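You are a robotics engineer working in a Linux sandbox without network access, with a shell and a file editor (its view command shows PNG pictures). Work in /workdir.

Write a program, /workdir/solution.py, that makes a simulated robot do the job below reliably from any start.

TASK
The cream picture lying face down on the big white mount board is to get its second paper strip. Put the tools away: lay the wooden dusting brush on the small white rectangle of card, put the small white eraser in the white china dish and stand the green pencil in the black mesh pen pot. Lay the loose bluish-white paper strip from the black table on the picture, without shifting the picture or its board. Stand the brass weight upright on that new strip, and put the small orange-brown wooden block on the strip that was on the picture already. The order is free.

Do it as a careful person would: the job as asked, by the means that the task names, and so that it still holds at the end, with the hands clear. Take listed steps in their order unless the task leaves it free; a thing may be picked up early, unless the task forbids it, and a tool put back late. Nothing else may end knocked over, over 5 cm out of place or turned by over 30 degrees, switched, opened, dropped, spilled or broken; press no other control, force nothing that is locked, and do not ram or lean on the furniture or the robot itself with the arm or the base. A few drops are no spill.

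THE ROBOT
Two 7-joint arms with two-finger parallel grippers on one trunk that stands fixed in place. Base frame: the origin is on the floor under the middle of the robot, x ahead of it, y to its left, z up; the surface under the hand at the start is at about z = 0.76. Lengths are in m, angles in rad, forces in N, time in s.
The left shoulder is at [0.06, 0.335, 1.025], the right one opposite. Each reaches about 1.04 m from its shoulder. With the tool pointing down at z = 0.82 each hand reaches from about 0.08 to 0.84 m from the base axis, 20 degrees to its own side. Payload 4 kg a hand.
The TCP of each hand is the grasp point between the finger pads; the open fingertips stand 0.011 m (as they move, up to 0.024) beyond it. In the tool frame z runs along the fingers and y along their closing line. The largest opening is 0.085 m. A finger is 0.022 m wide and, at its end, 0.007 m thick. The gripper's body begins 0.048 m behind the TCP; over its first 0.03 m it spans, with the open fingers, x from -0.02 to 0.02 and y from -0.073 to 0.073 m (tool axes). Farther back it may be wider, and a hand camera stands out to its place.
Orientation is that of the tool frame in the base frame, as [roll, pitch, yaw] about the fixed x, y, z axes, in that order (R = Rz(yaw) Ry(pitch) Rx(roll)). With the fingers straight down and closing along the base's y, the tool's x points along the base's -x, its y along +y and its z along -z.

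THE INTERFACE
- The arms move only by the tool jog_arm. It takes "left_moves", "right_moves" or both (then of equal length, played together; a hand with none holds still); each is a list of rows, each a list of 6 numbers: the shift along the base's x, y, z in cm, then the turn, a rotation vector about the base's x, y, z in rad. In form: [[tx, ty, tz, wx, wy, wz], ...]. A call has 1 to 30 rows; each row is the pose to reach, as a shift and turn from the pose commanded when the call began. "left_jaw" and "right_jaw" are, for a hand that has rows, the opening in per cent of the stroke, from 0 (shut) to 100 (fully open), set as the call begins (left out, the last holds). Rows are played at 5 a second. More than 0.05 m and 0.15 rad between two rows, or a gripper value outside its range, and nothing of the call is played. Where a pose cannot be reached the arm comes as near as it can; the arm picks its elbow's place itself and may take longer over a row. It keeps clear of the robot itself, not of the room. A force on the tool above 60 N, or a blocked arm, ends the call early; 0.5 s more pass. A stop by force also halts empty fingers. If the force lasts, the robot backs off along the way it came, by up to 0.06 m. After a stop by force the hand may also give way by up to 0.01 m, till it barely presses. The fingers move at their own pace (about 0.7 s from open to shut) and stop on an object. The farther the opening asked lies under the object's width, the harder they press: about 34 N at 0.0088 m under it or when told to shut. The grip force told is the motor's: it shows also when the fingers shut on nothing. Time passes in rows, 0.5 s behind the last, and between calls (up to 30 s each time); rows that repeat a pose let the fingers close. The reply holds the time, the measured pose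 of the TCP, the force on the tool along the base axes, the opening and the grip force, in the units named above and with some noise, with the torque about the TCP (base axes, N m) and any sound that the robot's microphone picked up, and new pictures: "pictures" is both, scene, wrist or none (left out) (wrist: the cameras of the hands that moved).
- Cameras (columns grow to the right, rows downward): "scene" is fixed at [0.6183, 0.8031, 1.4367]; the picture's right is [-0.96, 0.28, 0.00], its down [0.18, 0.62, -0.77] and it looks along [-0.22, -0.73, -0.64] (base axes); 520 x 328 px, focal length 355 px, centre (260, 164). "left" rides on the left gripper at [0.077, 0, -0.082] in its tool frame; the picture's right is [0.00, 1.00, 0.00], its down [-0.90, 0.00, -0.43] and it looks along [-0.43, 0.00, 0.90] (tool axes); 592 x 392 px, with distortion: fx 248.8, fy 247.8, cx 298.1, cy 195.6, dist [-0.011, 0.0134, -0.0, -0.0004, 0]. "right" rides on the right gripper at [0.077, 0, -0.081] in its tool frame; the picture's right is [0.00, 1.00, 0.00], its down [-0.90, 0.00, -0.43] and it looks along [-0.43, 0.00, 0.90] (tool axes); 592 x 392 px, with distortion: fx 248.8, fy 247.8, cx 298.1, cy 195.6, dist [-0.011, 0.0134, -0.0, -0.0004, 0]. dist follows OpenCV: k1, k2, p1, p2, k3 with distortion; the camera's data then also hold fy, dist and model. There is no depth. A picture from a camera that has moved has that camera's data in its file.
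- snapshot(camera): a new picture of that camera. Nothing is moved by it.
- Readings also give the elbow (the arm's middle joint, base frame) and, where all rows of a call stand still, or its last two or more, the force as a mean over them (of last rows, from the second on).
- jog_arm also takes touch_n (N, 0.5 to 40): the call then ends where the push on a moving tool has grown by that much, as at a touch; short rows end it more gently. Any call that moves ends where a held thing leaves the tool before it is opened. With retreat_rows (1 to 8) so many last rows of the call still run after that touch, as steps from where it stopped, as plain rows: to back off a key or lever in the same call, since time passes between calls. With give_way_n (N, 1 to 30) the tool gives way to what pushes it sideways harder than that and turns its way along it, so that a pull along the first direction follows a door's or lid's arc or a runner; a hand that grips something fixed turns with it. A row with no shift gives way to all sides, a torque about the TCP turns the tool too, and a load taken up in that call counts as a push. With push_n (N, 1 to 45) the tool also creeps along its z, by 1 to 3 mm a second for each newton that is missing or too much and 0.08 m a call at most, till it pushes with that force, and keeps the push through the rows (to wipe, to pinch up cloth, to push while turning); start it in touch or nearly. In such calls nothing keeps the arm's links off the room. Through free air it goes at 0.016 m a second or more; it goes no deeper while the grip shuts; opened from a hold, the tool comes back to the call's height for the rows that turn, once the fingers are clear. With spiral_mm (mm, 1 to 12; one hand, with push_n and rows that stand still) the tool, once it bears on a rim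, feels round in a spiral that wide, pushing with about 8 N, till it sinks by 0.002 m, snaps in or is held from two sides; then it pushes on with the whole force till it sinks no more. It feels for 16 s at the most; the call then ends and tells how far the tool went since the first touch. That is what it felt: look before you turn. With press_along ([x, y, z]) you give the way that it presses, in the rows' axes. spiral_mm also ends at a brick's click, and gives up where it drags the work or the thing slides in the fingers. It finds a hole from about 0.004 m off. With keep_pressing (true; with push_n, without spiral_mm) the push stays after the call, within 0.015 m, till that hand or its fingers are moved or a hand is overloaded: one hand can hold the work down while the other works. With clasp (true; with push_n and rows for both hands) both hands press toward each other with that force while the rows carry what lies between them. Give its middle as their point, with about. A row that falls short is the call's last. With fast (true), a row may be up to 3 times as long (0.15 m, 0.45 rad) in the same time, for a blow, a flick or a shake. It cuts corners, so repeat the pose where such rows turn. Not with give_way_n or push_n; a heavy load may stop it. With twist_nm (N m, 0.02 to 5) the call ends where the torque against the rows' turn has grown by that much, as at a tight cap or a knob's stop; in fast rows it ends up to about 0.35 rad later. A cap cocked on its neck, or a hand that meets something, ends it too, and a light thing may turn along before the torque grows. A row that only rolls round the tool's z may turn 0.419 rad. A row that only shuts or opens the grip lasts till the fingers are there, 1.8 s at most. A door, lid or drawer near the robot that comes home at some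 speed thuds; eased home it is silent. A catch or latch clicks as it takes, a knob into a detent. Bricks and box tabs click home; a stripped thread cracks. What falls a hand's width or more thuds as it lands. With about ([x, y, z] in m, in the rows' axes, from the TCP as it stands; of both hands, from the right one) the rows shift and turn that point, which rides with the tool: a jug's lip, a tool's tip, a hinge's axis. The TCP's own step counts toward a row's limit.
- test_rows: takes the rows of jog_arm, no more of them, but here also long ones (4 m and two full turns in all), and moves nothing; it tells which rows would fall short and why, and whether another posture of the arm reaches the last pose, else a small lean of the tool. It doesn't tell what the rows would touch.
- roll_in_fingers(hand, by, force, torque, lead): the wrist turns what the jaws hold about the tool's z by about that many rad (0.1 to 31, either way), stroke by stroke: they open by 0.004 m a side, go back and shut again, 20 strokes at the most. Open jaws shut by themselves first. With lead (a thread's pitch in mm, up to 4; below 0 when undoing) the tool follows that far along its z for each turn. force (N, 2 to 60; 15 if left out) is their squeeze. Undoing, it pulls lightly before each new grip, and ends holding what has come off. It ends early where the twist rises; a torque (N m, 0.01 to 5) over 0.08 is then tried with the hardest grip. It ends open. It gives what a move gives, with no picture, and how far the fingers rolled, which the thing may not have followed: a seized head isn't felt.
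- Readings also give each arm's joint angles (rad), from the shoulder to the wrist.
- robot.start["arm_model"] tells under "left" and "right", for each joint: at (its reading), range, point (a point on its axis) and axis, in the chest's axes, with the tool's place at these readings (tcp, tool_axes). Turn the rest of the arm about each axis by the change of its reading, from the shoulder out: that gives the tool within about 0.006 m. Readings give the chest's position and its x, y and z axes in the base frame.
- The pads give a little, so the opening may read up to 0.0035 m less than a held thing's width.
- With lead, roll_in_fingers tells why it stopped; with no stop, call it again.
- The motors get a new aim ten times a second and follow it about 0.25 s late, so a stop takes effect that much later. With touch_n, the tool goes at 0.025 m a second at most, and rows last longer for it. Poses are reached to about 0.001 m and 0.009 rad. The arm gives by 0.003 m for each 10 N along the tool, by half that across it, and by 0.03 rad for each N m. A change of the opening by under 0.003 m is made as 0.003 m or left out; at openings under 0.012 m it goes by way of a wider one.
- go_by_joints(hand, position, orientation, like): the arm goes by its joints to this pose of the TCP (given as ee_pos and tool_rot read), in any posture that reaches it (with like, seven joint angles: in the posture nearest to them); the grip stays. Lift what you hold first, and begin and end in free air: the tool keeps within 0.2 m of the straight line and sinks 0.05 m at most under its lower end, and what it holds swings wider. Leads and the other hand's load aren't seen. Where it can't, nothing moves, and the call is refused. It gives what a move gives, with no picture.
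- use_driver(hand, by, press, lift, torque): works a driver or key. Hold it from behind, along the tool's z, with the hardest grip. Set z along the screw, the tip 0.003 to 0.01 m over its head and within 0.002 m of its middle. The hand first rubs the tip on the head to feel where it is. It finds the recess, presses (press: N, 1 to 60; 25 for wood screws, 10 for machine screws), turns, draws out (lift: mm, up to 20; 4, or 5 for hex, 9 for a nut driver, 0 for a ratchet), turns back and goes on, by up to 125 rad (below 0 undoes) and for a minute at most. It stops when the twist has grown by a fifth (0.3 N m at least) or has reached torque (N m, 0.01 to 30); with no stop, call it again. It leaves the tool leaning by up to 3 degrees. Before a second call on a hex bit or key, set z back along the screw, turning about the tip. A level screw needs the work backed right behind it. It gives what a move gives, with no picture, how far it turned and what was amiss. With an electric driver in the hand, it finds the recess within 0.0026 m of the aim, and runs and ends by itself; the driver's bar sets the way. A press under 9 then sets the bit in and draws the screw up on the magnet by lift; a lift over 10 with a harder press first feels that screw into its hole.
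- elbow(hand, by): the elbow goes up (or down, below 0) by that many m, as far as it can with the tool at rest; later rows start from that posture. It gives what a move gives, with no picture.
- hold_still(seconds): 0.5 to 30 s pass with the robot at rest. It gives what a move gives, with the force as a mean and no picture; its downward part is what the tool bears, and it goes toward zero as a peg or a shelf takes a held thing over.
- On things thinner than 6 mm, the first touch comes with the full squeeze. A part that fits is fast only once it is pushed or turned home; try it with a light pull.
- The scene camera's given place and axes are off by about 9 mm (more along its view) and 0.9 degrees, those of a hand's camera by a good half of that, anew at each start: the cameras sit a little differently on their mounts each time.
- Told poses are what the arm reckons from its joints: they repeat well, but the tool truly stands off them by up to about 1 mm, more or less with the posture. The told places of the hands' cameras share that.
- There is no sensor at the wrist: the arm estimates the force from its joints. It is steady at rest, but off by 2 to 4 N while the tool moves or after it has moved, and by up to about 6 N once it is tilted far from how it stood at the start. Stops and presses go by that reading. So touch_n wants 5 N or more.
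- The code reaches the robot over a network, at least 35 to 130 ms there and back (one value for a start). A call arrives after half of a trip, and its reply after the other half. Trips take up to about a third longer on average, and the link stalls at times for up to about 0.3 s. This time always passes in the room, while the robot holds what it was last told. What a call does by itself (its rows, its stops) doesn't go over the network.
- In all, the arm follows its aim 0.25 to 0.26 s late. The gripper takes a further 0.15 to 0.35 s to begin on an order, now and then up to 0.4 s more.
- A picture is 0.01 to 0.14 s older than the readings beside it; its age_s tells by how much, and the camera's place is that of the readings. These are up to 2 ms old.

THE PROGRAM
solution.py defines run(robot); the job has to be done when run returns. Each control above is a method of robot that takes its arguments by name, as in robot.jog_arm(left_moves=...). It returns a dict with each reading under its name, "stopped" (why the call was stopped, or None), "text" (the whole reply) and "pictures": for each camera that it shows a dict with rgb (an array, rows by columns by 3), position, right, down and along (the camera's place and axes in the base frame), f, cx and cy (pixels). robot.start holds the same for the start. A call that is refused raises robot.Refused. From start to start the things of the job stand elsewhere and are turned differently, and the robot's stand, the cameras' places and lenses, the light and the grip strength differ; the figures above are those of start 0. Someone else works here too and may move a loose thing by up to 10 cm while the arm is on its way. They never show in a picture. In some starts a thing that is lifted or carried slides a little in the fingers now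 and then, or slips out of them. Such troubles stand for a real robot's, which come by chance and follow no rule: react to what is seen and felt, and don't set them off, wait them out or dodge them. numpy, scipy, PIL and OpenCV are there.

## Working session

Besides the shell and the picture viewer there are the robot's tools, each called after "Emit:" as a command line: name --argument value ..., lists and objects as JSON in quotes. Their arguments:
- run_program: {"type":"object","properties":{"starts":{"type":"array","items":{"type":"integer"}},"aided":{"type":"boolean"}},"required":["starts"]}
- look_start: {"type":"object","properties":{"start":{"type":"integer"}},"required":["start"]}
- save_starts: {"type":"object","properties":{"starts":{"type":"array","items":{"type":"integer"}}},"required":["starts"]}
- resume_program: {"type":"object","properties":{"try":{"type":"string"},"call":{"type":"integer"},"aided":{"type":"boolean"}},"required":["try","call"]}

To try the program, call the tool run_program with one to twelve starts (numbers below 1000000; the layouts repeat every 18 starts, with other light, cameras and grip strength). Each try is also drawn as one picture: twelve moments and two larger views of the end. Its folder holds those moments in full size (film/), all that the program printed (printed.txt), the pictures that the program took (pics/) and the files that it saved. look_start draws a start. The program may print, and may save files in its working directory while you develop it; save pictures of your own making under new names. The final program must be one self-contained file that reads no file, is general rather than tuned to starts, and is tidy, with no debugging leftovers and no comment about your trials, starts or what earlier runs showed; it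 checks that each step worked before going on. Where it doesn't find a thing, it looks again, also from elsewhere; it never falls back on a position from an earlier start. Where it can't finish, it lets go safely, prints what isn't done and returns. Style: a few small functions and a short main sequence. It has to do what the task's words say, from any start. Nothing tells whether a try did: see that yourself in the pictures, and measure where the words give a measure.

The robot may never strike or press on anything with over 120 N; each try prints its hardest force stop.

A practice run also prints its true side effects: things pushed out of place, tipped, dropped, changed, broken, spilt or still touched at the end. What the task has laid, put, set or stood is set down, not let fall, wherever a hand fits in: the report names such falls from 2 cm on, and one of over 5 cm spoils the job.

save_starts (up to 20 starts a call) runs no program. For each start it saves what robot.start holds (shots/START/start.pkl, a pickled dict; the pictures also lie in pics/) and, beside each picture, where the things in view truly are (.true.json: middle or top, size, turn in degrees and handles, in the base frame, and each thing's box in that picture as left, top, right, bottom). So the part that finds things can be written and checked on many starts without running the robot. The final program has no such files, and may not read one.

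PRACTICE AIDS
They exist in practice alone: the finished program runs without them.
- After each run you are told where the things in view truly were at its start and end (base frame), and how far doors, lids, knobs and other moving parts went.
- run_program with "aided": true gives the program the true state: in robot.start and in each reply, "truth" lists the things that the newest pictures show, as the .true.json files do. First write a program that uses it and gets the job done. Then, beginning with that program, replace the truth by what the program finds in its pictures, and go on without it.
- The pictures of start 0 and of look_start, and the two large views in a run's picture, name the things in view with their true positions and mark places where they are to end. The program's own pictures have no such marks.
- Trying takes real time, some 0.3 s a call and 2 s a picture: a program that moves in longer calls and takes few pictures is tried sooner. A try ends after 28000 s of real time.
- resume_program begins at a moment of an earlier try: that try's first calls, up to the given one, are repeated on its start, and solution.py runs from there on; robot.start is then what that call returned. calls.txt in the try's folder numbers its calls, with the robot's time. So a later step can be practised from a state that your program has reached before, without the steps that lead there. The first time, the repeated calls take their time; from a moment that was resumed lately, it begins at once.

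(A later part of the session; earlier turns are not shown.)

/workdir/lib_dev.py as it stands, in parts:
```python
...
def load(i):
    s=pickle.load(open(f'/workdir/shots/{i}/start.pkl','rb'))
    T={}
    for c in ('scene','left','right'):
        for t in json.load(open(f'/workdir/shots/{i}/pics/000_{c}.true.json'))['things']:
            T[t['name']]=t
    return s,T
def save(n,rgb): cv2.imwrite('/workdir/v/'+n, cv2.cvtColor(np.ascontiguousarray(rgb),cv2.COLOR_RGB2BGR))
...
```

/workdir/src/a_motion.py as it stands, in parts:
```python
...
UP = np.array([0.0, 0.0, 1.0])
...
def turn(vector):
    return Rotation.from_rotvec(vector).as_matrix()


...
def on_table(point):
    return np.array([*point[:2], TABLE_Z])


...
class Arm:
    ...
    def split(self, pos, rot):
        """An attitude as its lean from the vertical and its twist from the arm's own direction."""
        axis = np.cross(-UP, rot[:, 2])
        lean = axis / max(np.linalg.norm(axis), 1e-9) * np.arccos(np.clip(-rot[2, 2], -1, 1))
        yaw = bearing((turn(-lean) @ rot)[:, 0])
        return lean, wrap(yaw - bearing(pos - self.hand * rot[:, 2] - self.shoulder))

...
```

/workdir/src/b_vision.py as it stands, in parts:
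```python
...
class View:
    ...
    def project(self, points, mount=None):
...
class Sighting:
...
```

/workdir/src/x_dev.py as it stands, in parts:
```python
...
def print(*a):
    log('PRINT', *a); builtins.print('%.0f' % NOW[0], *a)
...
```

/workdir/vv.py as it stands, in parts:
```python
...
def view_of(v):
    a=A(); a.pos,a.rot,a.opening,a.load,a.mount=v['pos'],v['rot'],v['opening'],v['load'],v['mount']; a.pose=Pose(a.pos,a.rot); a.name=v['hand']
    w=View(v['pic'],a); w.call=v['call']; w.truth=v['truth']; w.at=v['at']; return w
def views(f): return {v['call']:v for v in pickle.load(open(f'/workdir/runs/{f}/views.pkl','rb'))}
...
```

```bash
cd /workdir && cat src/x_dev.py && cat mk.sh && ls runs | tail -30 && cat runs/039_start70/log.txt | cut -c1-220 | head -150
```

```text
import pickle, time, traceback, builtins
DEV = dict(jobs=None)
LOG = []
TRUTH = {}
VIEWS = []
NAMES = {DISHED_ERASER: 'eraser', POTTED_PENCIL: 'green pencil', BOARD: 'white mount board', CARD: 'mount board offcut', STRIP: 'paper strip', NEW_STRIP: 'paper strip', OLD_STRIP: "picture's paper strip", DISH: 'white china dish', POT: 'pen pot', WEIGHT: 'brass paper weight', BLOCK: 'pine offcut', PENCIL: 'green pencil', ERASER: 'eraser', BRUSH: 'flat dusting brush'}
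NOW = [0.0, 0]
def log(*a):
    LOG.append('%6.1f #%d ' % tuple(NOW) + ' '.join(str(x) for x in a))
def print(*a):
    log('PRINT', *a); builtins.print('%.0f' % NOW[0], *a)
def note_truth(r):
    for t in r.get('truth') or []:
        o = TRUTH.get(t['name'])
        if t['name'] == 'watercolour picture' and t['name'] in LAST and np.abs(np.subtract(t['own_corners'], LAST[t['name']]['own_corners'])[:, :2]).max() > 0.0005: log('   PICTURE', np.round(np.subtract(t['own_corners'], FIRST[t['name']]['own_corners'])[:, :2] * 1e3).astype(int).tolist())
        if o and np.linalg.norm(np.subtract(o['centre'], t['centre'])) > 0.0015:
            log('   truth', t['name'], o['centre'], '->', t['centre'], 'yaw', o.get('yaw'), t.get('yaw'), 'tilt', t.get('tilt'), t.get('top_z'))
        if not o or np.linalg.norm(np.subtract(o['centre'], t['centre'])) > 0.0015: TRUTH[t['name']] = t
        LAST[t['name']] = t; FIRST.setdefault(t['name'], t)
LAST = {}
class Logged:
    def __init__(s, robot): s.robot = robot; s.start = robot.start; s.Refused = robot.Refused; note_truth(robot.start)
    def __getattr__(s, name):
        def call(**k):
            NOW[1] += 1
            try: r = getattr(s.robot, name)(**k)
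            except s.robot.Refused as e:
                log('REFUSED', name, str(e)[:300]); raise
            NOW[0] = r.get('time', NOW[0])
            if name != 'snapshot':
                h = k.get('hand') or ('left' if 'left_moves' in k else 'right')
                log(name, h[0], len(k.get(h + '_moves', [])), {a: (round(b, 1) if isinstance(b, float) else b) for a, b in k.items() if a in ('touch_n', 'push_n', h + '_jaw')},
                    np.round(r[h + '_ee_pos'], 4).tolist(), 'w%.4f' % r[h + '_gripper_width'], 'F', np.round(r[h + '_ft_force']).astype(int).tolist(), 'q', np.round(r[h + '_joint angles'], 1).tolist(), (r['stopped'] or '')[:90],
                    *[l[:160] for l in r['text'].split('\n') if 'sound' in l or 'short' in l or 'heard' in l])
            note_truth(r)
            return r
        return call
def mark(bench, arm, tag):
    bench.robot.snapshot(camera='scene'); bench.view(arm)
    t = LAST.get('paper strip'); log('MARK', tag, t and (t['corners'], t['top_z'], t['lies_open']))
def _err(kind, s):
    t = LAST.get(NAMES[kind])
    if not t: return ''
    d = (s.pos - t['centre'])[:2] * 1000
    return 'err %.1f %.1f' % tuple(d)
_view, _locate, _spot, _choose, _run = Bench.view, Bench.locate, Bench.spot, choose, run
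def view_(s, arm):
    v = _view(s, arm); VIEWS.append(dict(call=NOW[1], hand=arm.name, pic=v.picture, pos=arm.pos, rot=arm.rot, opening=arm.opening, load=arm.load, mount=arm.mount, at={k.name: (p.pos, p.yaw) for k, p in s.at.items()}, truth=dict(LAST)))
    return v
def locate_(s, view, kind, *a):
    m = _locate(s, view, kind, *a); p = s.at.get(kind) or a[0]
    log('  locate', kind.name, None if m is None else 'moved %.4f score %.2f' % (m, p.score), np.round(p.pos[:2], 4).tolist(), 'yaw %.0f' % np.degrees(p.yaw), _err(kind, p)); return m
def spot_(s, views, kind):
    ok = _spot(s, views, kind); p = s.at.get(kind)
    log('  spot', kind.name, ok, *(('score %.2f' % p.score, np.round(p.pos[:2], 4).tolist(), _err(kind, p)) if ok else ())); return ok
def choose_(bench, job, whim):
    p = _choose(bench, job, whim); log('PLAN', job.thing.name, p.arm.name, 'cost %.2f' % p.cost, p.hold, 'pitch %.2f' % np.arctan2(p.grip.rot[2, 0], -p.grip.rot[2, 2]), 'tilt %.2f' % p.pick.rot[2, 1]); return p
Bench.view, Bench.locate, Bench.spot, choose = view_, locate_, spot_, choose_
FIRST = {}
def report():
    g = lambda n: np.array(LAST[n]['centre'])
    try:
        shift = lambda n: np.abs(np.subtract(LAST[n].get('own_corners', LAST[n]['centre']), FIRST[n].get('own_corners', FIRST[n]['centre']))).max() * 1e3
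        return 'picture %.0f board %.0f old %.0f' % tuple(map(shift, ('watercolour picture', 'white mount board', "picture's paper strip"))) + ' strip top %.0f' % ((LAST['paper strip']['top_z'] - 0.76) * 1e3)
    except Exception as e: return repr(e)
_carry, _move, _draw = carry, Arm.move, draw
DROPS = {}
def carry(bench, kind, plan, goal):
    fr = DROPS.get(kind.name)
    if not fr: return _carry(bench, kind, plan, goal)
    f = fr.pop(0); arm = plan.arm
    def cut(*way, **k):
        _move(arm, *way[:max(int(len(way) * f), 1)], **k); log('INJECT drop', kind.name, f)
        arm.grip(plan.hold.width + 0.01); arm.grip(0); return False
    arm.move = cut
    try: return _carry(bench, kind, plan, goal)
    finally: del arm.move
def move_(arm, *way, **k):
    if DROPS.get('strip') and 0.04 < arm.opening < 0.06 and not arm.load and k.get('step') == 0.012 and np.linalg.norm(way[0].pos - arm.pos) > 0.3:
        f = DROPS['strip'].pop(0); _move(arm, Pose(arm.pos + (way[0].pos - arm.pos) * f, way[0].rot), **k); log('INJECT drop strip', f); arm.grip(STROKE)
        if f > 0.2: return False
    return _move(arm, *way, **k)
Arm.move = move_
def draw(bench, kind, goal, whim):
    if 'shift' in DROPS:
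        dx, dy, dyaw = DROPS.pop('shift'); s = bench.at[STRIP]; old = Sighting(s.pos, s.yaw)
        _draw(bench, kind, Sighting(s.pos + [dx, dy, 0], s.yaw + dyaw), 0); bench.at[STRIP] = old; log('INJECT shift')
    return _draw(bench, kind, goal, whim)
def run(robot):
    key = '%.4f' % robot.start['left_ee_pos'][0]
    DEV.update(DEV.get('by', {}).get(key, {})); DROPS.update(DEV.get('drops', {}))
    if DEV['jobs']: JOBS[:] = [JOBS[i] for i in DEV['jobs']]
    try: _run(Logged(robot))
    except Exception: print(traceback.format_exc())
    finally:
        print('END', report())
        open('log.txt', 'w').write('\n'.join(LOG) + '\n'); pickle.dump(VIEWS, open('views.pkl', 'wb'))
cd /workdir; cat src/a_motion.py src/b_vision.py src/c_bench.py src/d_jobs.py > solution.py
[ "$1" = final ] || { cat src/x_dev.py >> solution.py; [ -n "$1" ] && echo "DEV.update($1)" >> solution.py; }
python3 -c "import ast;ast.parse(open('/workdir/solution.py').read())"; wc -l solution.py
035_start4
035_start45
035_start47
035_start48
035_start50
035_start52
035_start55
036_start4
036_start45
036_start50
037_start60
037_start61
037_start62
037_start63
037_start64
037_start65
037_start66
037_start67
037_start68
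038_start69
038_start70
038_start71
038_start72
038_start73
038_start74
038_start75
038_start76
038_start77
039_start70
039_start74
   8.1 #1 go_by_joints l 0 {} [0.398, 0.5848, 1.0251] w0.0852 F [1, -1, 1] q [-0.7, 0.3, -0.0, 1.6, 0.0, 1.3, 0.0] 
  17.0 #2 go_by_joints r 0 {} [0.4856, -0.218, 1.0588] w0.0852 F [1, 0, -2] q [0.4, 0.1, 0.0, 1.7, 0.1, 1.0, -0.4] 
  19.0 #4 go_by_joints r 0 {} [0.6858, -0.2199, 1.0527] w0.0852 F [-1, 0, -2] q [0.2, 0.5, 0.0, 1.3, 0.1, 0.9, -0.2] 
  22.1 #6 go_by_joints r 0 {} [0.4015, -0.5858, 1.0247] w0.0852 F [1, 0, 0] q [-0.6, 0.3, 0.0, 1.6, -0.0, 1.3, 0.0] 
  24.8 #7 go_by_joints l 0 {} [0.4993, 0.2977, 1.0596] w0.0852 F [1, 0, 0] q [0.0, 0.1, -0.1, 1.7, 0.0, 1.0, -0.1] 
  26.9 #9 go_by_joints l 0 {} [0.6858, 0.3002, 1.053] w0.0852 F [0, -1, 1] q [0.1, 0.5, 0.0, 1.3, 0.0, 0.9, -0.1] 
  26.9 #10   spot board True score 0.77 [0.4849, 0.2255] err 8.9 7.5
  29.9 #11 go_by_joints l 0 {} [0.3972, 0.5848, 1.0248] w0.0852 F [2, -2, 0] q [-0.6, 0.3, 0.0, 1.6, -0.0, 1.3, 0.1] 
  34.6 #12 go_by_joints r 0 {} [0.4609, 0.1936, 1.024] w0.0852 F [1, -1, -2] q [0.9, 0.7, -0.0, 0.9, 0.0, 1.4, -0.0] 
  39.4 #14 go_by_joints r 0 {} [0.4017, -0.5849, 1.0257] w0.0852 F [1, 0, -1] q [-0.6, 0.3, 0.0, 1.6, -0.0, 1.3, 0.1] 
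  44.8 #15 go_by_joints l 0 {} [0.4839, 0.2686, 0.9644] w0.0852 F [1, -1, 1] q [-0.0, 0.4, -0.0, 1.7, -0.2, 1.1, 1.6] 
  44.8 #16   spot card True score 0.88 [0.8913, 0.3227] err -0.7 0.7
  44.8 #16   spot loose strip True score 0.89 [0.4319, -0.1779] err 1.9 2.1
  44.8 #16   spot first strip True score 0.80 [0.5321, 0.2333] err 0.1 3.3
  44.8 #16   spot dish True score 0.79 [0.4805, -0.4178] err 2.5 3.2
  44.8 #16   spot pen pot True score 0.42 [0.84, 0.0813] err -1.0 0.3
  44.8 #16   spot weight True score 0.79 [0.7357, 0.1139] err -1.3 0.9
  44.8 #16   spot block True score 0.84 [0.6739, 0.3122] err -0.1 1.2
  44.8 #16   spot pencil True score 0.57 [0.805, 0.2017] err -1.0 1.7
  44.8 #16   spot brush True score 0.83 [0.4072, 0.2711] err -0.8 1.1
  44.8 #16   spot eraser True score 0.57 [0.4303, 0.1072] err -1.7 0.2
  44.8 #16 PLAN brush left cost 1.30 Hold(along=-0.035, width=0.02, tips=0.002, cost=0.0) pitch 0.13 tilt 0.00
  59.9 #17 go_by_joints l 0 {} [0.3889, 0.2664, 0.9438] w0.0852 F [1, -1, 1] q [0.3, 0.1, 0.1, 2.1, 0.0, 0.8, -0.2] 
  59.9 #18   locate brush moved 0.0007 score 0.85 [0.4069, 0.2709] yaw -0 err -1.1 0.9
  61.7 #19 jog_arm l 5 {'left_jaw': 58.8} [0.3693, 0.2716, 0.8486] w0.0504 F [2, -2, 0] q [0.2, 0.3, 0.0, 2.3, 0.1, 0.4, -0.2] 
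  61.7 #20   locate brush moved 0.0006 score 0.87 [0.4069, 0.2714] yaw 0 err -1.1 1.4
  63.2 #21 jog_arm l 1 {'left_jaw': 47.1} [0.3696, 0.2711, 0.8389] w0.0405 F [1, -1, 1] q [0.2, 0.3, 0.0, 2.4, 0.1, 0.3, -0.3] 
  65.8 #22 jog_arm l 10 {'touch_n': 8} [0.3695, 0.2716, 0.789] w0.0405 F [0, 0, 1] q [0.2, 0.5, 0.0, 2.4, 0.1, 0.1, -0.3] 
  67.0 #23 jog_arm l 1 {'left_jaw': 0.0} [0.3695, 0.2716, 0.7891] w0.0207 F [0, 0, 1] q [0.2, 0.5, 0.0, 2.4, 0.1, 0.1, -0.3] 
  67.0 #23    truth flat dusting brush [0.408, 0.27, 0.765] -> [0.408, 0.272, 0.765] yaw 0.0 0.0 tilt 1 None
  73.1 #24 jog_arm l 27 {} [0.8569, 0.3384, 0.8199] w0.0207 F [0, 0, 0] q [0.0, 1.3, -0.1, 0.5, 0.3, 1.2, 0.6] 
  73.1 #24    truth flat dusting brush [0.408, 0.272, 0.765] -> [0.892, 0.321, 0.797] yaw 0.0 -38.0 tilt 17 None
  73.1 #25   locate card None [0.8913, 0.3227] yaw 142 err -0.7 0.7
  74.5 #26 jog_arm l 3 {'touch_n': 7} [0.8566, 0.3411, 0.8083] w0.0207 F [0, -2, 1] q [0.0, 1.3, -0.1, 0.5, 0.3, 1.1, 0.6] 
  74.5 #26    truth flat dusting brush [0.892, 0.321, 0.797] -> [0.891, 0.323, 0.786] yaw -38.0 -38.0 tilt 17 None
  77.1 #27 jog_arm l 10 {'touch_n': 5} [0.8566, 0.3391, 0.7984] w0.0207 F [1, -2, 1] q [0.0, 1.3, -0.1, 0.5, 0.3, 1.1, 0.6] 
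  77.1 #27    truth flat dusting brush [0.891, 0.323, 0.786] -> [0.891, 0.321, 0.775] yaw -38.0 -38.0 tilt 17 None
  78.3 #28 jog_arm l 1 {'left_jaw': 40.0} [0.8565, 0.3382, 0.7993] w0.0339 F [1, 0, 0] q [0.0, 1.3, -0.1, 0.5, 0.3, 1.1, 0.5] 
  78.3 #28    truth flat dusting brush [0.891, 0.321, 0.775] -> [0.891, 0.321, 0.766] yaw -38.0 -38.0 tilt 0 None
  79.5 #29 jog_arm l 3 {} [0.8561, 0.3385, 0.8287] w0.0339 F [0, -1, 0] q [0.0, 1.3, -0.1, 0.4, 0.3, 1.2, 0.6] 
  80.9 #30 jog_arm l 4 {} [0.8373, 0.3402, 0.9472] w0.0339 F [1, -1, 0] q [0.0, 1.1, -0.1, 0.3, 0.3, 1.4, 0.6] 
  83.4 #31 go_by_joints l 0 {} [0.8078, 0.3239, 0.9517] w0.0339 F [2, -1, 1] q [0.0, 0.9, -0.0, 0.9, 0.0, 1.0, 0.0] 
  85.0 #32 jog_arm l 1 {'left_jaw': 100.0} [0.808, 0.3238, 0.9521] w0.0852 F [2, -1, 1] q [0.0, 0.9, -0.0, 0.9, 0.0, 1.0, 0.0] 
  85.0 #33   locate brush moved 0.0022 score 0.76 [0.8907, 0.3218] yaw -37 err -0.3 0.8
  85.0 #33   locate card moved 0.0006 score 0.81 [0.8913, 0.3233] yaw 142 err -0.7 1.3
  85.0 #33 PLAN eraser right cost 0.58 Hold(along=0, width=0.017, tips=0.0035, cost=0.0) pitch 0.00 tilt 0.00
  87.9 #34 go_by_joints l 0 {} [0.3973, 0.5848, 1.0247] w0.0852 F [2, -1, 1] q [-0.6, 0.3, 0.0, 1.6, -0.0, 1.3, 0.1] 
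  92.5 #35 go_by_joints r 0 {} [0.4302, 0.1076, 0.9421] w0.0852 F [2, -1, 0] q [0.9, 0.7, -0.0, 1.2, 0.0, 1.3, -0.9] 
  92.5 #36   locate eraser moved 0.0071 score 0.35 [0.4288, 0.104] yaw 186 err -3.2 -3.0
  94.3 #37 jog_arm r 5 {'right_jaw': 58.8} [0.429, 0.1038, 0.8496] w0.0504 F [3, 1, 2] q [0.8, 0.8, -0.0, 1.3, 0.0, 1.0, -0.8] 
  94.3 #38   locate eraser moved 0.0103 score 0.30 [0.4302, 0.1084] yaw 172 err -1.8 1.4
  96.0 #39 jog_arm r 2 {'right_jaw': 43.5} [0.4302, 0.1085, 0.8393] w0.0372 F [1, 1, 0] q [0.9, 0.8, 0.0, 1.3, -0.0, 1.0, -1.0] 
  98.6 #40 jog_arm r 10 {'touch_n': 8} [0.4304, 0.1083, 0.7892] w0.0372 F [2, 2, 0] q [0.9, 0.9, 0.0, 1.4, -0.0, 0.9, -1.0] 
 100.0 #41 jog_arm r 1 {'right_jaw': 0.0} [0.4305, 0.1083, 0.7893] w0.0159 F [2, 2, 1] q [0.9, 0.9, 0.0, 1.4, -0.0, 0.9, -1.0] 
 100.0 #41    PICTURE [[3, 1], [0, 1], [-1, -1], [3, -1]]
 106.7 #42 jog_arm r 30 {} [0.4802, -0.4177, 0.84] w0.0159 F [1, 1, 0] q [-0.2, 0.6, 0.0, 1.9, -0.0, 0.7, -0.0] 
 106.7 #42    truth eraser [0.432, 0.107, 0.767] -> [0.481, -0.418, 0.817] yaw -3.0 -15.0 tilt 1 None
 106.7 #42    PICTURE [[3, 0], [-1, 0], [-1, -2], [3, -2]]
 106.7 #43   locate dish moved 0.0023 score 0.51 [0.4796, -0.4199] yaw 0 err 1.6 1.1
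 107.7 #44 jog_arm r 1 {} [0.4791, -0.4199, 0.8399] w0.0159 F [1, 1, 0] q [-0.2, 0.6, 0.0, 1.9, -0.0, 0.7, -0.0] 
 107.7 #44    truth eraser [0.481, -0.418, 0.817] -> [0.48, -0.42, 0.817] yaw -15.0 -15.0 tilt 1 None
 109.9 #45 jog_arm r 8 {'touch_n': 7} [0.48, -0.4199, 0.8034] w0.0159 F [0, 0, 0] q [-0.2, 0.6, 0.0, 1.9, -0.0, 0.6, -0.0] 
 109.9 #45    truth eraser [0.48, -0.42, 0.817] -> [0.48, -0.42, 0.781] yaw -15.0 -15.0 tilt 1 None
 112.3 #46 jog_arm r 9 {'touch_n': 5} [0.4796, -0.4203, 0.7957] w0.0159 F [2, 0, 1] q [-0.2, 0.6, 0.0, 1.9, -0.0, 0.6, -0.0] 
 112.3 #46    truth eraser [0.48, -0.42, 0.781] -> [0.48, -0.421, 0.773] yaw -15.0 -15.0 tilt 1 None
 113.5 #47 jog_arm r 1 {'right_jaw': 36.5} [0.4795, -0.4202, 0.7957] w0.0309 F [2, 0, 1] q [-0.2, 0.6, 0.0, 1.9, -0.0, 0.6, -0.0] 
 113.5 #47    truth eraser [0.48, -0.421, 0.773] -> [0.48, -0.421, 0.771] yaw -15.0 -15.0 tilt 0 None
 114.7 #48 jog_arm r 3 {} [0.4795, -0.4203, 0.8256] w0.0309 F [1, 1, 2] q [-0.2, 0.6, 0.0, 1.9, -0.0, 0.7, -0.0] 
 115.8 #49 jog_arm r 3 {} [0.479, -0.4199, 0.9426] w0.0309 F [1, 0, 0] q [-0.2, 0.4, 0.0, 1.7, -0.0, 1.0, -0.0] 
 117.3 #50 go_by_joints r 0 {} [0.4372, -0.4112, 0.9646] w0.0309 F [1, 0, 0] q [-0.2, 0.1, 0.0, 2.0, -0.0, 0.8, 0.0] 
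 118.9 #51 jog_arm r 1 {'right_jaw': 100.0} [0.4371, -0.4112, 0.9642] w0.0852 F [2, 0, 0] q [-0.2, 0.1, 0.0, 2.0, -0.0, 0.8, 0.0] 
 118.9 #52   locate eraser in the dish moved 0.0046 score 0.50 [0.484, -0.4196] yaw 164 err 4.0 1.4
 118.9 #52   locate dish moved 0.0016 score 0.91 [0.4781, -0.4194] yaw 0 err 0.1 1.6
 118.9 #52 PLAN block left cost 0.31 Hold(along=0, width=0.02, tips=0.004, cost=0.0) pitch 0.00 tilt 0.00
 121.4 #53 go_by_joints r 0 {} [0.4013, -0.5854, 1.0247] w0.0852 F [1, 0, 0] q [-0.6, 0.3, 0.0, 1.6, -0.0, 1.3, 0.1] 
 124.9 #54 go_by_joints l 0 {} [0.6744, 0.312, 0.942] w0.0852 F [1, 0, 0] q [0.0, 0.8, 0.0, 0.9, -0.0, 1.4, -0.9] 
 124.9 #55   locate block moved 0.0011 score 0.81 [0.6733, 0.312] yaw 50 err -0.7 1.0
 126.7 #56 jog_arm l 5 {'left_jaw': 58.8} [0.6731, 0.312, 0.8482] w0.0501 F [1, -1, 1] q [0.0, 0.9, 0.0, 1.1, -0.0, 1.1, -0.9] 
 126.7 #57   locate block moved 0.0004 score 0.80 [0.6732, 0.3119] yaw 51 err -0.8 0.9
 128.1 #58 jog_arm l 1 {'left_jaw': 47.1} [0.6731, 0.3123, 0.8384] w0.0399 F [1, 0, 1] q [0.0, 0.9, 0.0, 1.1, -0.0, 1.1, -0.9] 
 130.9 #59 jog_arm l 11 {'touch_n': 8} [0.6722, 0.3121, 0.7877] w0.0399 F [1, 0, 1] q [0.0, 1.0, 0.0, 1.2, -0.0, 1.0, -0.9] 
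 132.3 #60 jog_arm l 1 {'left_jaw': 0.0} [0.6723, 0.3121, 0.7881] w0.0201 F [1, 0, 1] q [0.0, 1.0, 0.0, 1.2, -0.0, 1.0, -0.9] 
 137.0 #61 jog_arm l 20 {} [0.5334, 0.233, 0.8146] w0.0201 F [0, 0, 0] q [-0.2, 0.8, -0.6, 1.7, 0.5, 0.9, 0.9] 
 137.0 #61    truth pine offcut [0.674, 0.311, 0.767] -> [0.533, 0.233, 0.793] yaw -130.0 93.0 tilt 0 None
 137.0 #62   locate first strip None [0.5321, 0.2333] yaw 93 err -0.9 3.3
 138.3 #63 jog_arm l 3 {'touch_n': 7} [0.5315, 0.2324, 0.8013] w0.0201 F [1, -1, 2] q [-0.2, 0.8, -0.6, 1.7, 0.6, 0.8, 0.8] 
 138.3 #63    truth pine offcut [0.533, 0.233, 0.793] -> [0.532, 0.233, 0.78] yaw 93.0 93.0 tilt 1 None
 140.7 #64 jog_arm l 9 {'touch_n': 5} [0.5327, 0.2336, 0.7932] w0.0201 F [1, 0, 1] q [-0.2, 0.8, -0.6, 1.7, 0.6, 0.8, 0.8] 
 140.7 #64    truth pine offcut [0.532, 0.233, 0.78] -> [0.533, 0.234, 0.772] yaw 93.0 93.0 tilt 0 None
 141.9 #65 jog_arm l 1 {'left_jaw': 40.0} [0.5324, 0.2335, 0.793] w0.0339 F [1, 1, 1] q [-0.2, 0.8, -0.6, 1.7, 0.6, 0.8, 0.8] 
 141.9 #65    truth pine offcut [0.533, 0.234, 0.772] -> [0.532, 0.234, 0.768] yaw 93.0 92.0 tilt 3 None
 143.1 #66 jog_arm l 3 {} [0.5321, 0.2343, 0.8232] w0.0339 F [1, -1, -2] q [-0.2, 0.8, -0.6, 1.7, 0.5, 0.9, 0.9] 
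 144.3 #67 jog_arm l 3 {} [0.5324, 0.2342, 0.942] w0.0339 F [1, 0, -2] q [-0.2, 0.6, -0.7, 1.5, 0.4, 1.2, 1.0] 
 147.8 #68 go_by_joints l 0 {} [0.4896, 0.2427, 0.964] w0.0339 F [1, 0, 0] q [0.2, 0.3, -0.0, 1.9, 0.0, 0.8, 0.0] 
 149.6 #69 jog_arm l 1 {'left_jaw': 100.0} [0.4897, 0.2427, 0.964] w0.0852 F [1, 0, 0] q [0.2, 0.3, -0.0, 1.9, 0.0, 0.8, 0.0] 
 149.6 #70   locate block moved 0.0019 score 0.84 [0.5312, 0.2348] yaw -88 err -0.8 0.8
 149.6 #70   locate first strip moved 0.0035 score 0.79 [0.5321, 0.2313] yaw 92 err -0.9 1.3
 153.2 #71 go_by_joints l 0 {} [0.4273, -0.0699, 0.9421] w0.0852 F [2, 0, 0] q [0.8, 0.6, 0.0, 1.3, -0.0, 1.2, -0.9] 
 153.2 #72   locate loose strip moved 0.0026 score 0.85 [0.4301, -0.1785] yaw 92 err 0.1 1.5
 155.2 #73 jog_arm l 6 {'left_jaw': 100.0} [0.4268, -0.0697, 0.8313] w0.0852 F [0, -1, 2] q [0.8, 0.8, 0.0, 1.5, -0.0, 0.9, -0.8] 
 155.2 #74   locate loose strip moved 0.0006 score 0.48 [0.4303, -0.1788] yaw 92 err 0.3 1.2
 156.3 #75 jog_arm l 1 {'left_jaw': 100.0} [0.4267, -0.0701, 0.8217] w0.0852 F [0, 0, 1] q [0.8, 0.8, 0.0, 1.5, -0.0, 0.9, -0.8] 
 158.9 #76 jog_arm l 9 {'touch_n': 8} [0.4268, -0.0703, 0.7802] w0.0852 F [0, -1, 0] q [0.8, 0.8, 0.0, 1.5, -0.0, 0.8, -0.8] 
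 161.0 #77 jog_arm l 9 {'touch_n': 5} [0.4265, -0.0705, 0.7713] w0.0852 F [1, -1, 2] q [0.8, 0.9, 0.0, 1.5, -0.0, 0.8, -0.8] stopped in row 7 (left hand): the force on the tool changed by as much as was asked; the c
 161.9 #78 jog_arm l 2 {'push_n': 8} [0.4266, -0.0706, 0.771] w0.0852 F [0, 0, 7] q [0.8, 0.9, 0.0, 1.5, -0.0, 0.8, -0.8] 
 164.2 #79 jog_arm l 6 {'push_n': 8, 'left_jaw': 74.1} [0.4277, -0.0701, 0.7781] w0.0639 F [1, 3, 8] q [0.8, 0.8, 0.0, 1.5, -0.0, 0.8, -0.8] 
 164.2 #79    truth paper strip [0.43, -0.18, 0.76] -> [0.43, -0.172, 0.764] yaw None None tilt None 0.783
 165.4 #80 jog_arm l 3 {'push_n': 7} [0.4278, -0.0695, 0.7792] w0.0639 F [2, 2, 8] q [0.8, 0.8, -0.0, 1.5, -0.0, 0.8, -0.8] 
 167.7 #81 jog_arm l 5 {'push_n': 7, 'left_jaw': 67.1} [0.4263, -0.0678, 0.7802] w0.0579 F [0, 2, 6] q [0.8, 0.8, -0.0, 1.5, -0.0, 0.8, -0.8] 
 167.7 #81    truth paper strip [0.43, -0.172, 0.764] -> [0.43, -0.169, 0.764] yaw None None tilt None 0.785
 168.8 #82 jog_arm l 3 {'push_n': 7} [0.4265, -0.0669, 0.7817] w0.0585 F [-2, 5, 8] q [0.8, 0.8, -0.0, 1.6, -0.0, 0.7, -0.8] 
 170.8 #83 jog_arm l 5 {'push_n': 7, 'left_jaw': 61.8} [0.4272, -0.0704, 0.7828] w0.0528 F [1, 0, 5] q [0.8, 0.8, -0.0, 1.6, -0.0, 0.7, -0.8] 
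 170.8 #83    truth paper strip [0.43, -0.169, 0.764] -> [0.43, -0.171, 0.765] yaw None None tilt None 0.788
 172.2 #84 jog_arm l 4 {} [0.4267, -0.07, 0.7929] w0.0525 F [1, -1, 0] q [0.8, 0.8, 0.0, 1.5, -0.0, 0.8, -0.8] 
 172.2 #84    truth paper strip [0.43, -0.171, 0.765] -> [0.43, -0.168, 0.768] yaw None None tilt None 0.798
 178.7 #85 jog_arm l 30 {} [0.4521, 0.2805, 0.8015] w0.0525 F [1, 0, 0] q [0.1, 0.6, -0.1, 2.0, 0.0, 0.6, -0.2] stopped in row 30 (left hand): the held thing left the tool; the commanded pose is now the
 178.7 #85    truth paper strip [0.43, -0.168, 0.768] -> [0.451, 0.147, 0.762] yaw None None tilt None 0.763
 180.1 #86 jog_arm l 1 {'left_jaw': 100.0} [0.4522, 0.2808, 0.8015] w0.0852 F [1, 0, 0] q [0.1, 0.6, -0.1, 2.0, 0.0, 0.6, -0.2] 
 181.7 #87 jog_arm l 5 {} [0.4519, 0.2799, 0.8422] w0.0852 F [1, -1, -1] q [0.1, 0.5, -0.1, 2.0, 0.0, 0.7, -0.2] 
 183.1 #88 jog_arm l 3 {} [0.4519, 0.2808, 0.9419] w0.0852 F [1, -2, -1] q [0.1, 0.3, -0.1, 1.8, 0.0, 1.0, -0.1] 
 184.6 #89 go_by_joints l 0 {} [0.4153, 0.188, 0.9641] w0.0852 F [3, -1, 0] q [0.4, 0.1, -0.0, 2.0, -0.0, 0.8, 0.0] 
 184.6 #90   locate loose strip None [0.4319, -0.1779] yaw 92 err -19.1 -324.9
 184.6 #90   locate second strip moved 0.0299 score 0.85 [0.4509, 0.1479] yaw 90 err -0.1 0.9
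 184.6 #90   locate board moved 0.0029 score 0.68 [0.475, 0.2203] yaw 92 err -1.0 2.3
 184.6 #90 PLAN weight left cost 0.90 Hold(along=0, width=0.05, tips=0.004, cost=0.0) pitch -0.13 tilt 0.00
 193.8 #91 go_by_joints l 0 {} [0.7335, 0.1158, 0.9432] w0.0852 F [1, -1, -1] q [0.3, 1.0, 0.0, 0.6, -0.1, 1.5, -2.6] 
 193.8 #92   locate weight moved 0.0011 score 0.75 [0.7363, 0.113] yaw 0 err -0.7 0.0
 195.6 #93 jog_arm l 5 {'left_jaw': 82.4} [0.7354, 0.1141, 0.8465] w0.0705 F [0, -1, 1] q [0.3, 1.1, 0.0, 0.7, -0.1, 1.2, -2.6] 
 195.6 #94   locate weight moved 0.0010 score 0.68 [0.7368, 0.1121] yaw 0 err -0.2 -0.9
 196.5 #95 jog_arm l 1 {'left_jaw': 82.4} [0.7347, 0.1139, 0.8368] w0.0705 F [1, -1, 0] q [0.3, 1.1, 0.0, 0.8, -0.1, 1.2, -2.6] 
 199.3 #96 jog_arm l 11 {'touch_n': 8} [0.7357, 0.1138, 0.786] w0.0705 F [1, -1, 0] q [0.3, 1.1, 0.0, 0.8, -0.1, 1.1, -2.6] 
 201.2 #97 jog_arm l 1 {'left_jaw': 0.0} [0.736, 0.1142, 0.7866] w0.0495 F [1, 0, 1] q [0.3, 1.1, 0.0, 0.8, -0.1, 1.1, -2.6] 
 205.5 #98 jog_arm l 18 {} [0.4526, 0.1485, 0.8126] w0.0495 F [1, 0, -4] q [0.0, 0.7, -0.5, 1.8, 0.4, 0.9, -1.0] 
 205.5 #98    truth brass paper weight [0.737, 0.113, 0.782] -> [0.452, 0.148, 0.808] yaw -69.0 171.0 tilt 0 None
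 205.5 #99   locate second strip moved 0.0022 score 0.41 [0.45, 0.1462] yaw 90 err -1.0 -0.8
 206.8 #100 jog_arm l 3 {'touch_n': 7} [0.4515, 0.1462, 0.7992] w0.0495 F [1, 0, -3] q [0.0, 0.8, -0.5, 1.8, 0.4, 0.8, -1.0] 
 206.8 #100    truth brass paper weight [0.452, 0.148, 0.808] -> [0.451, 0.146, 0.795] yaw 171.0 171.0 tilt 0 None
 209.2 #101 jog_arm l 9 {'touch_n': 5} [0.4524, 0.1461, 0.7911] w0.0495 F [0, 1, -3] q [0.0, 0.8, -0.5, 1.8, 0.4, 0.8, -1.0] 
 209.2 #101    truth brass paper weight [0.451, 0.146, 0.795] -> [0.452, 0.146, 0.787] yaw 171.0 171.0 tilt 0 None
 210.6 #102 jog_arm l 1 {'left_jaw': 75.3} [0.4525, 0.146, 0.7912] w0.0639 F [0, -1, 0] q [0.0, 0.8, -0.5, 1.8, 0.4, 0.8, -1.0] 
 210.6 #102    truth brass paper weight [0.452, 0.146, 0.787] -> [0.451, 0.146, 0.783] yaw 171.0 169.0 tilt 0 None
 211.8 #103 jog_arm l 3 {} [0.4523, 0.1466, 0.8211] w0.0639 F [0, 0, -1] q [0.0, 0.7, -0.5, 1.7, 0.3, 0.9, -1.0] 
 213.2 #104 jog_arm l 4 {} [0.4531, 0.1467, 0.9443] w0.0639 F [0, 0, -2] q [-0.0, 0.5, -0.6, 1.6, 0.2, 1.2, -0.9] 
 216.7 #105 go_by_joints l 0 {} [0.4109, 0.1644, 0.9647] w0.0639 F [1, -1, -2] q [0.4, 0.2, -0.0, 2.0, 0.0, 0.8, 0.0] 
 217.9 #106 jog_arm l 1 {'left_jaw': 100.0} [0.4111, 0.1655, 0.9647] w0.0852 F [1, -2, -1] q [0.4, 0.2, -0.0, 2.0, 0.0, 0.8, 0.0] 
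 217.9 #107   locate weight moved 0.0016 score 0.79 [0.4514, 0.1467] yaw -120 err 0.4 0.7
 217.9 #107   locate second strip moved 0.0034 score 0.76 [0.4512, 0.1486] yaw 90 err 0.2 1.6
 217.9 #107 PLAN pencil left cost 0.64 Hold(along=0.05, width=0.0075, tips=-0.0018, cost=0.0) pitch 0.00 tilt 0.00
 223.1 #108 go_by_joints l 0 {} [0.7342, 0.194, 0.9423] w0.0852 F [1, -1, -1] q [0.2, 1.1, 0.1, 0.4, -0.1, 1.7, -0.4] 
 223.1 #109   locate pencil moved 0.0020 score 0.58 [0.8031, 0.2009] yaw 194 err -2.9 0.9
```

```bash
cd /workdir && cat lib_dev.py | head -80; cat vv.py | head -60; python3 - <<'E'
import pickle, numpy as np, cv2
V=pickle.load(open('runs/039_start70/views.pkl','rb'))
for v in V:
    if v['call'] in (36,38):
        print(v['call'], v['truth']['eraser'], v['truth']['watercolour picture'], v['truth']['white mount board'])
ims=[cv2.resize(v['pic']['rgb'][60:392,150:450],None,fx=2.2,fy=2.2,interpolation=cv2.INTER_CUBIC) for v in V if v['call'] in (36,38)]
cv2.imwrite('v/er70.png', np.hstack(ims)[...,::-1])
E
```

```text
import pickle, json, numpy as np, cv2
def load(i):
    s=pickle.load(open(f'/workdir/shots/{i}/start.pkl','rb'))
    T={}
    for c in ('scene','left','right'):
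        for t in json.load(open(f'/workdir/shots/{i}/pics/000_{c}.true.json'))['things']:
            T[t['name']]=t
    return s,T
def save(n,rgb): cv2.imwrite('/workdir/v/'+n, cv2.cvtColor(np.ascontiguousarray(rgb),cv2.COLOR_RGB2BGR))
def up(a,k): return cv2.resize(a,None,fx=k,fy=k,interpolation=cv2.INTER_CUBIC)
def project(p,P):
    P=np.asarray(P,float); d=P-np.array(p['position'])
    z=d@np.array(p['along']); x=d@np.array(p['right'])/z; y=d@np.array(p['down'])/z
    if 'dist' in p:
        k1,k2,p1,p2,k3=p['dist']; r=x*x+y*y; g=1+k1*r+k2*r*r+k3*r**3
        x,y=x*g+2*p1*x*y+p2*(r+2*x*x), y*g+p1*(r+2*y*y)+2*p2*x*y
    u=p['f']*x+p['cx']; v=p.get('fy',p['f'])*y+p['cy']
    return np.where(z>0.01,u,-1e4),np.where(z>0.01,v,-1e4)
def ortho(p,z=0.76,x0=0.0,x1=1.05,y0=-0.65,y1=0.8,res=0.001):
    X,Y=np.meshgrid(np.arange(x0,x1,res),np.arange(y0,y1,res),indexing='ij')
    u,v=project(p,np.stack([X,Y,0*X+z],-1))
    return cv2.remap(p['rgb'],u.astype('f4'),v.astype('f4'),cv2.INTER_CUBIC)
def grid(im,x0=0,y0=-0.65,res=0.001,step=0.1):
    im=im.copy()
    for x in np.arange(np.ceil(x0/step)*step,x0+im.shape[0]*res,step):
        r=int(round((x-x0)/res)); im[r:r+1,::4]=(0,255,255); cv2.putText(im,'%.2f'%x,(2,r-2),0,0.45,(255,255,0),1)
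    for y in np.arange(np.ceil(y0/step)*step,y0+im.shape[1]*res,step):
        c=int(round((y-y0)/res)); im[::4,c:c+1]=(0,255,255); cv2.putText(im,'%.2f'%y,(c+2,12),0,0.45,(255,255,0),1)
    return im
# vv.py folder cols scale call... [map names]: montage of saved views
import sys,pickle,types,numpy as np,cv2
from lib_dev import save
from tp import M
from M import *
class A: pass
def view_of(v):
    a=A(); a.pos,a.rot,a.opening,a.load,a.mount=v['pos'],v['rot'],v['opening'],v['load'],v['mount']; a.pose=Pose(a.pos,a.rot); a.name=v['hand']
    w=View(v['pic'],a); w.call=v['call']; w.truth=v['truth']; w.at=v['at']; return w
def views(f): return {v['call']:v for v in pickle.load(open(f'/workdir/runs/{f}/views.pkl','rb'))}
if __name__=='__main__':
    cols,sc=int(sys.argv[1]),float(sys.argv[2]); ims=[]
    for a in sys.argv[3:]:
        if '_' in a: V=views(a); continue
        c,*maps=a.split(':'); w=view_of(V[int(c)])
        im=w.picture['rgb'].copy(); im[(w.clear>0)^(cv2.erode(w.clear,np.ones((3,3)))>0)]=(255,0,0)
        for im in [im]+[(np.dstack([w.map(m) for m in (n.split('+')*3)[:3]])*255).astype('u1') for n in maps]:
            im=cv2.resize(im,None,fx=sc,fy=sc,interpolation=cv2.INTER_AREA if sc<1 else cv2.INTER_CUBIC); cv2.putText(im,a,(4,14),0,0.5,(255,255,0),1); ims.append(im)
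    while len(ims)%cols: ims.append(ims[0]*0)
    save('m.png',np.vstack([np.hstack(ims[i:i+cols]) for i in range(0,len(ims),cols)]))
36 {'name': 'eraser', 'centre': [0.432, 0.107, 0.767], 'size': [0.043, 0.017, 0.013], 'yaw': -3.0, 'tilt': 1, 'foot_top_z': [0.76, 0.774]} {'name': 'watercolour picture', 'centre': [0.475, 0.22, 0.761], 'corners': [[0.562, 0.082, 0.762], [0.551, 0.365, 0.762], [0.387, 0.359, 0.762], [0.398, 0.076, 0.763]], 'top_z': 0.763, 'own_corners': [[0.387, 0.359, 0.762], [0.398, 0.076, 0.763], [0.562, 0.082, 0.762], [0.551, 0.365, 0.762]], 'lies_open': 1.0} {'name': 'white mount board', 'centre': [0.476, 0.218, 0.761], 'size': [0.365, 0.234, 0.001], 'yaw': -88.0, 'tilt': 0, 'foot_top_z': [0.76, 0.761]}
38 {'name': 'eraser', 'centre': [0.432, 0.107, 0.767], 'size': [0.043, 0.017, 0.013], 'yaw': -3.0, 'tilt': 1, 'foot_top_z': [0.76, 0.774]} {'name': 'watercolour picture', 'centre': [0.475, 0.22, 0.761], 'corners': [[0.562, 0.082, 0.762], [0.551, 0.365, 0.762], [0.387, 0.359, 0.762], [0.398, 0.076, 0.763]], 'top_z': 0.763, 'own_corners': [[0.387, 0.359, 0.762], [0.398, 0.076, 0.763], [0.562, 0.082, 0.762], [0.551, 0.365, 0.762]], 'lies_open': 1.0} {'name': 'white mount board', 'centre': [0.476, 0.218, 0.761], 'size': [0.365, 0.234, 0.001], 'yaw': -88.0, 'tilt': 0, 'foot_top_z': [0.76, 0.761]}
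```

View /workdir/v/er70.png

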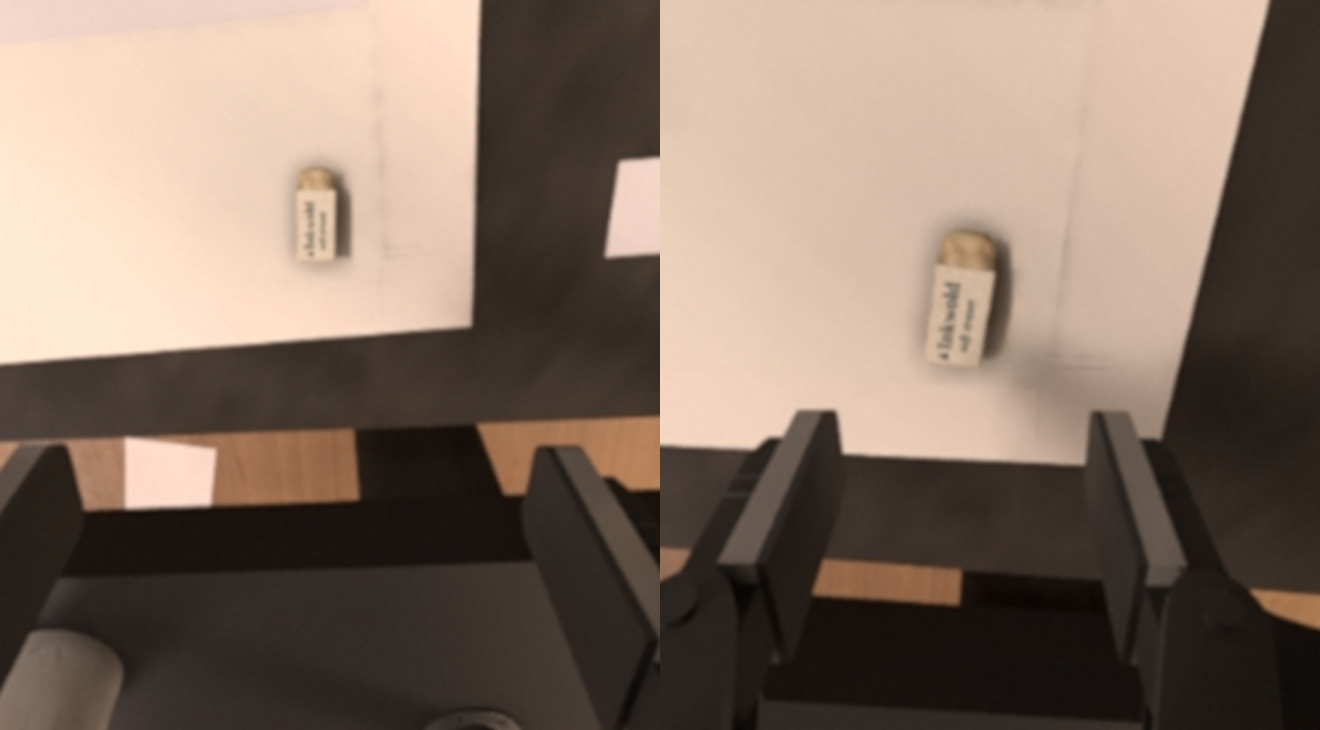

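```bash
cd /workdir && cat tp.py | head -30; ls runs/*/views.pkl | wc -l; cat ter5.py | head -70
```

```text
import sys,types,time,numpy as np
from lib_dev import load
M=types.ModuleType('M'); sys.modules['M']=M
exec(''.join(open('src/'+f).read() for f in('a_motion.py','b_vision.py','c_bench.py','d_jobs.py')),M.__dict__)
from M import *
NAMES={BOARD:'white mount board',CARD:'mount board offcut',STRIP:'paper strip',OLD_STRIP:"picture's paper strip",DISH:'white china dish',POT:'pen pot',WEIGHT:'brass paper weight',BLOCK:'pine offcut',PENCIL:'green pencil',ERASER:'eraser',BRUSH:'flat dusting brush'}
def true(T,k):
    t=T[NAMES[k]]; p=np.r_[t['centre'][:2],0.76]
    if 'own_corners' in t: c=np.array(t['own_corners']); return Sighting(p,bearing(c[1]-c[0]))
    return Sighting(p,np.radians(t['yaw'])+(np.pi/2 if k is CARD else 0))
def bench_of(i):
    s,T=load(i)
    class Rb: start=s
    b=Bench(Rb); b.at={k:true(T,k) for k in NAMES}
    c=np.array(T['white mount board']['centre'])+[0.289,-0.489,0]; solid=(abs(GRID[...,0]-c[0])<0.132)&(abs(GRID[...,1]-c[1])<0.197)
    b.clutter=(ndimage.distance_transform_edt(~solid)-0.5)*CELL
    return b
def pitch(r): return np.arctan2(r[2,0],-r[2,2])
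if __name__=='__main__':
  for i in map(int,sys.argv[1:]):
    b=bench_of(i); o=[]; t=time.time()
    for j in JOBS:
        if j.thing is STRIP: f=b.at[OLD_STRIP]; al,ac,_=f.offset(b.at[BOARD].pos); b.at[NEW_STRIP]=Sighting(f.at(al,np.copysign(.072,ac)),f.yaw); continue
        try:
            p=choose(b,j,0); a=b.frame(j.thing)@p.pick; g=b.frame(j.home)@p.rest@p.grip
            gap=b.clearance(a.place(hand_points(p.hold.opening)),j.thing).min()
            o.append('%s %s c%.1f h%d p%.2f/%.2f g%d'%(j.thing.name[:3],p.arm.name[0],p.cost,j.holds.index(p.hold),pitch(a.rot),pitch(g.rot),gap*1000)+(' T%.1f'%p.pick.rot[2,1] if abs(p.pick.rot[2,1])>.01 else ''))
            r=b.frame(j.home)@p.rest; b.at[j.thing]=Sighting(np.r_[r.pos[:2],.76],bearing(r.rot[:,0]))
        except Setback as e: o.append('!!'+j.thing.name); b.at.pop(j.thing)
    print(i,' | '.join(o),'%.0fs'%(time.time()-t))
84
import sys,pickle,numpy as np,glob
from vv import *
R={}
seen={}
for f in sorted(glob.glob('/workdir/runs/02*_start*/views.pkl')): seen[int(f.split('start')[1].split('/')[0])]=f.split('/')[-2]
for s,f in sorted(seen.items()):
  V=views(f)
  for c,v in V.items():
    if v['load'] or v['opening']<0.08 or c<17: continue
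    w=view_of(v); arm=w.arm
    across = np.linspace(-1, 1, 201) * (arm.opening / 2 + 0.008)
    grey = w.sample(w.grey, arm.pose.place(np.outer(across, [0, 1, 0]) + [0.004, 0, finger_reach(arm.opening) - 0.006]))
    st,_=ndimage.label(grey > 0.6 * grey[100]); gap=across[st==st[100]]
    line='%s %d %s open %.0f grey %.0f gap-open %.1f off %.1f'%(f[9:],c,v['hand'][0],arm.opening*1e3,grey[100],(np.ptp(gap)-arm.opening)*1e3,gap.mean()*1e3)
    if grey[100]<120 or abs(np.ptp(gap)-arm.opening)>0.012: continue
    for k,n in ((ERASER,'eraser'),(BRUSH,'flat dusting brush'),(BLOCK,'pine offcut'),(WEIGHT,'brass paper weight'),(PENCIL,'green pencil')):
        t=v['truth'].get(n)
        if not t or k.name not in v['at'] or np.linalg.norm((v['pos']-t['centre'])[:2])>0.045: continue
        o=[]
        for i in range(2):
            if i: true_to_fingers(w)
            o.append(((refine(w,k,Sighting(*v['at'][k.name])).pos-on_table(t['centre']))@v['rot'])[1]*1e3)
        R.setdefault(n,[]).append(o); line+=' | %s %.1f -> %.1f'%(k.name,*o); break
    print(line)
for n,r in R.items(): print(n,len(r),np.sqrt(np.mean(np.square(r),0)).round(2),np.abs(r).max(0).round(2))
```

```bash
cd /workdir && cat > ter6.py <<'E'
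import sys,pickle,numpy as np,glob
from vv import *
out=[]
for f in sorted(glob.glob('/workdir/runs/*/views.pkl')):
    f=f.split('/')[-2]
    try: V=views(f)
    except Exception as e: continue
    for c,v in V.items():
        t=v.get('truth',{}).get('eraser')
        if not t or v.get('load') or 'eraser' not in v.get('at',{}): continue
        if np.linalg.norm((v['pos']-t['centre'])[:2])>0.04 or v['pos'][2]>0.96 or t['centre'][2]>0.769: continue
        b=v['truth'].get('white mount board')
        if b and np.linalg.norm(np.subtract(b['centre'],t['centre']))>0.22: continue
        v=dict(v); v['truth']={'eraser':t}; v['f']=f
        out.append(v)
print(len(out), len({v['f'] for v in out}), sorted({int(v['f'].split('start')[1]) for v in out}))
pickle.dump(out,open('v/erasers.pkl','wb'))
E
python3 ter6.py
```

```text
147 67 [0, 1, 2, 3, 4, 5, 6, 7, 8, 9, 10, 11, 12, 13, 14, 15, 16, 18, 19, 20, 21, 23, 36, 37, 38, 39, 40, 41, 42, 43, 44, 45, 46, 47, 48, 49, 50, 51, 52, 53, 54, 55, 56, 57, 58, 59, 70, 74]
```

```bash
cd /workdir && cat > ter7.py <<'E'
import sys,pickle,numpy as np,glob
from vv import *
E=pickle.load(open('v/erasers.pkl','rb'))
last={}
for v in E:
    s=int(v['f'].split('start')[1])
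    if v['pos'][2]<0.88: last[s]=v
ims=[]
for s,v in sorted(last.items()):
    w=view_of(v); t=v['truth']['eraser']; tr=Sighting(on_table(t['centre']),np.radians(t['yaw']))
    a=np.arange(-0.034,0.034,0.0004); b=np.arange(-0.022,0.022,0.0004)
    P=tr.pos+np.stack(np.meshgrid(a,b,[0.014],indexing='ij'),-1)[:,:,0]@turn(UP*tr.yaw).T
    px=w.project(P).astype('f4'); im=cv2.remap(w.picture['rgb'],px[...,0],px[...,1],cv2.INTER_CUBIC)
    cv2.putText(im,str(s),(2,12),0,0.45,(255,0,0),1); ims.append(im)
cols=12
while len(ims)%cols: ims.append(ims[0]*0)
save('m.png',np.vstack([np.hstack(ims[i:i+cols]) for i in range(0,len(ims),cols)]))
E
python3 ter7.py
```

```text
(no output)
```

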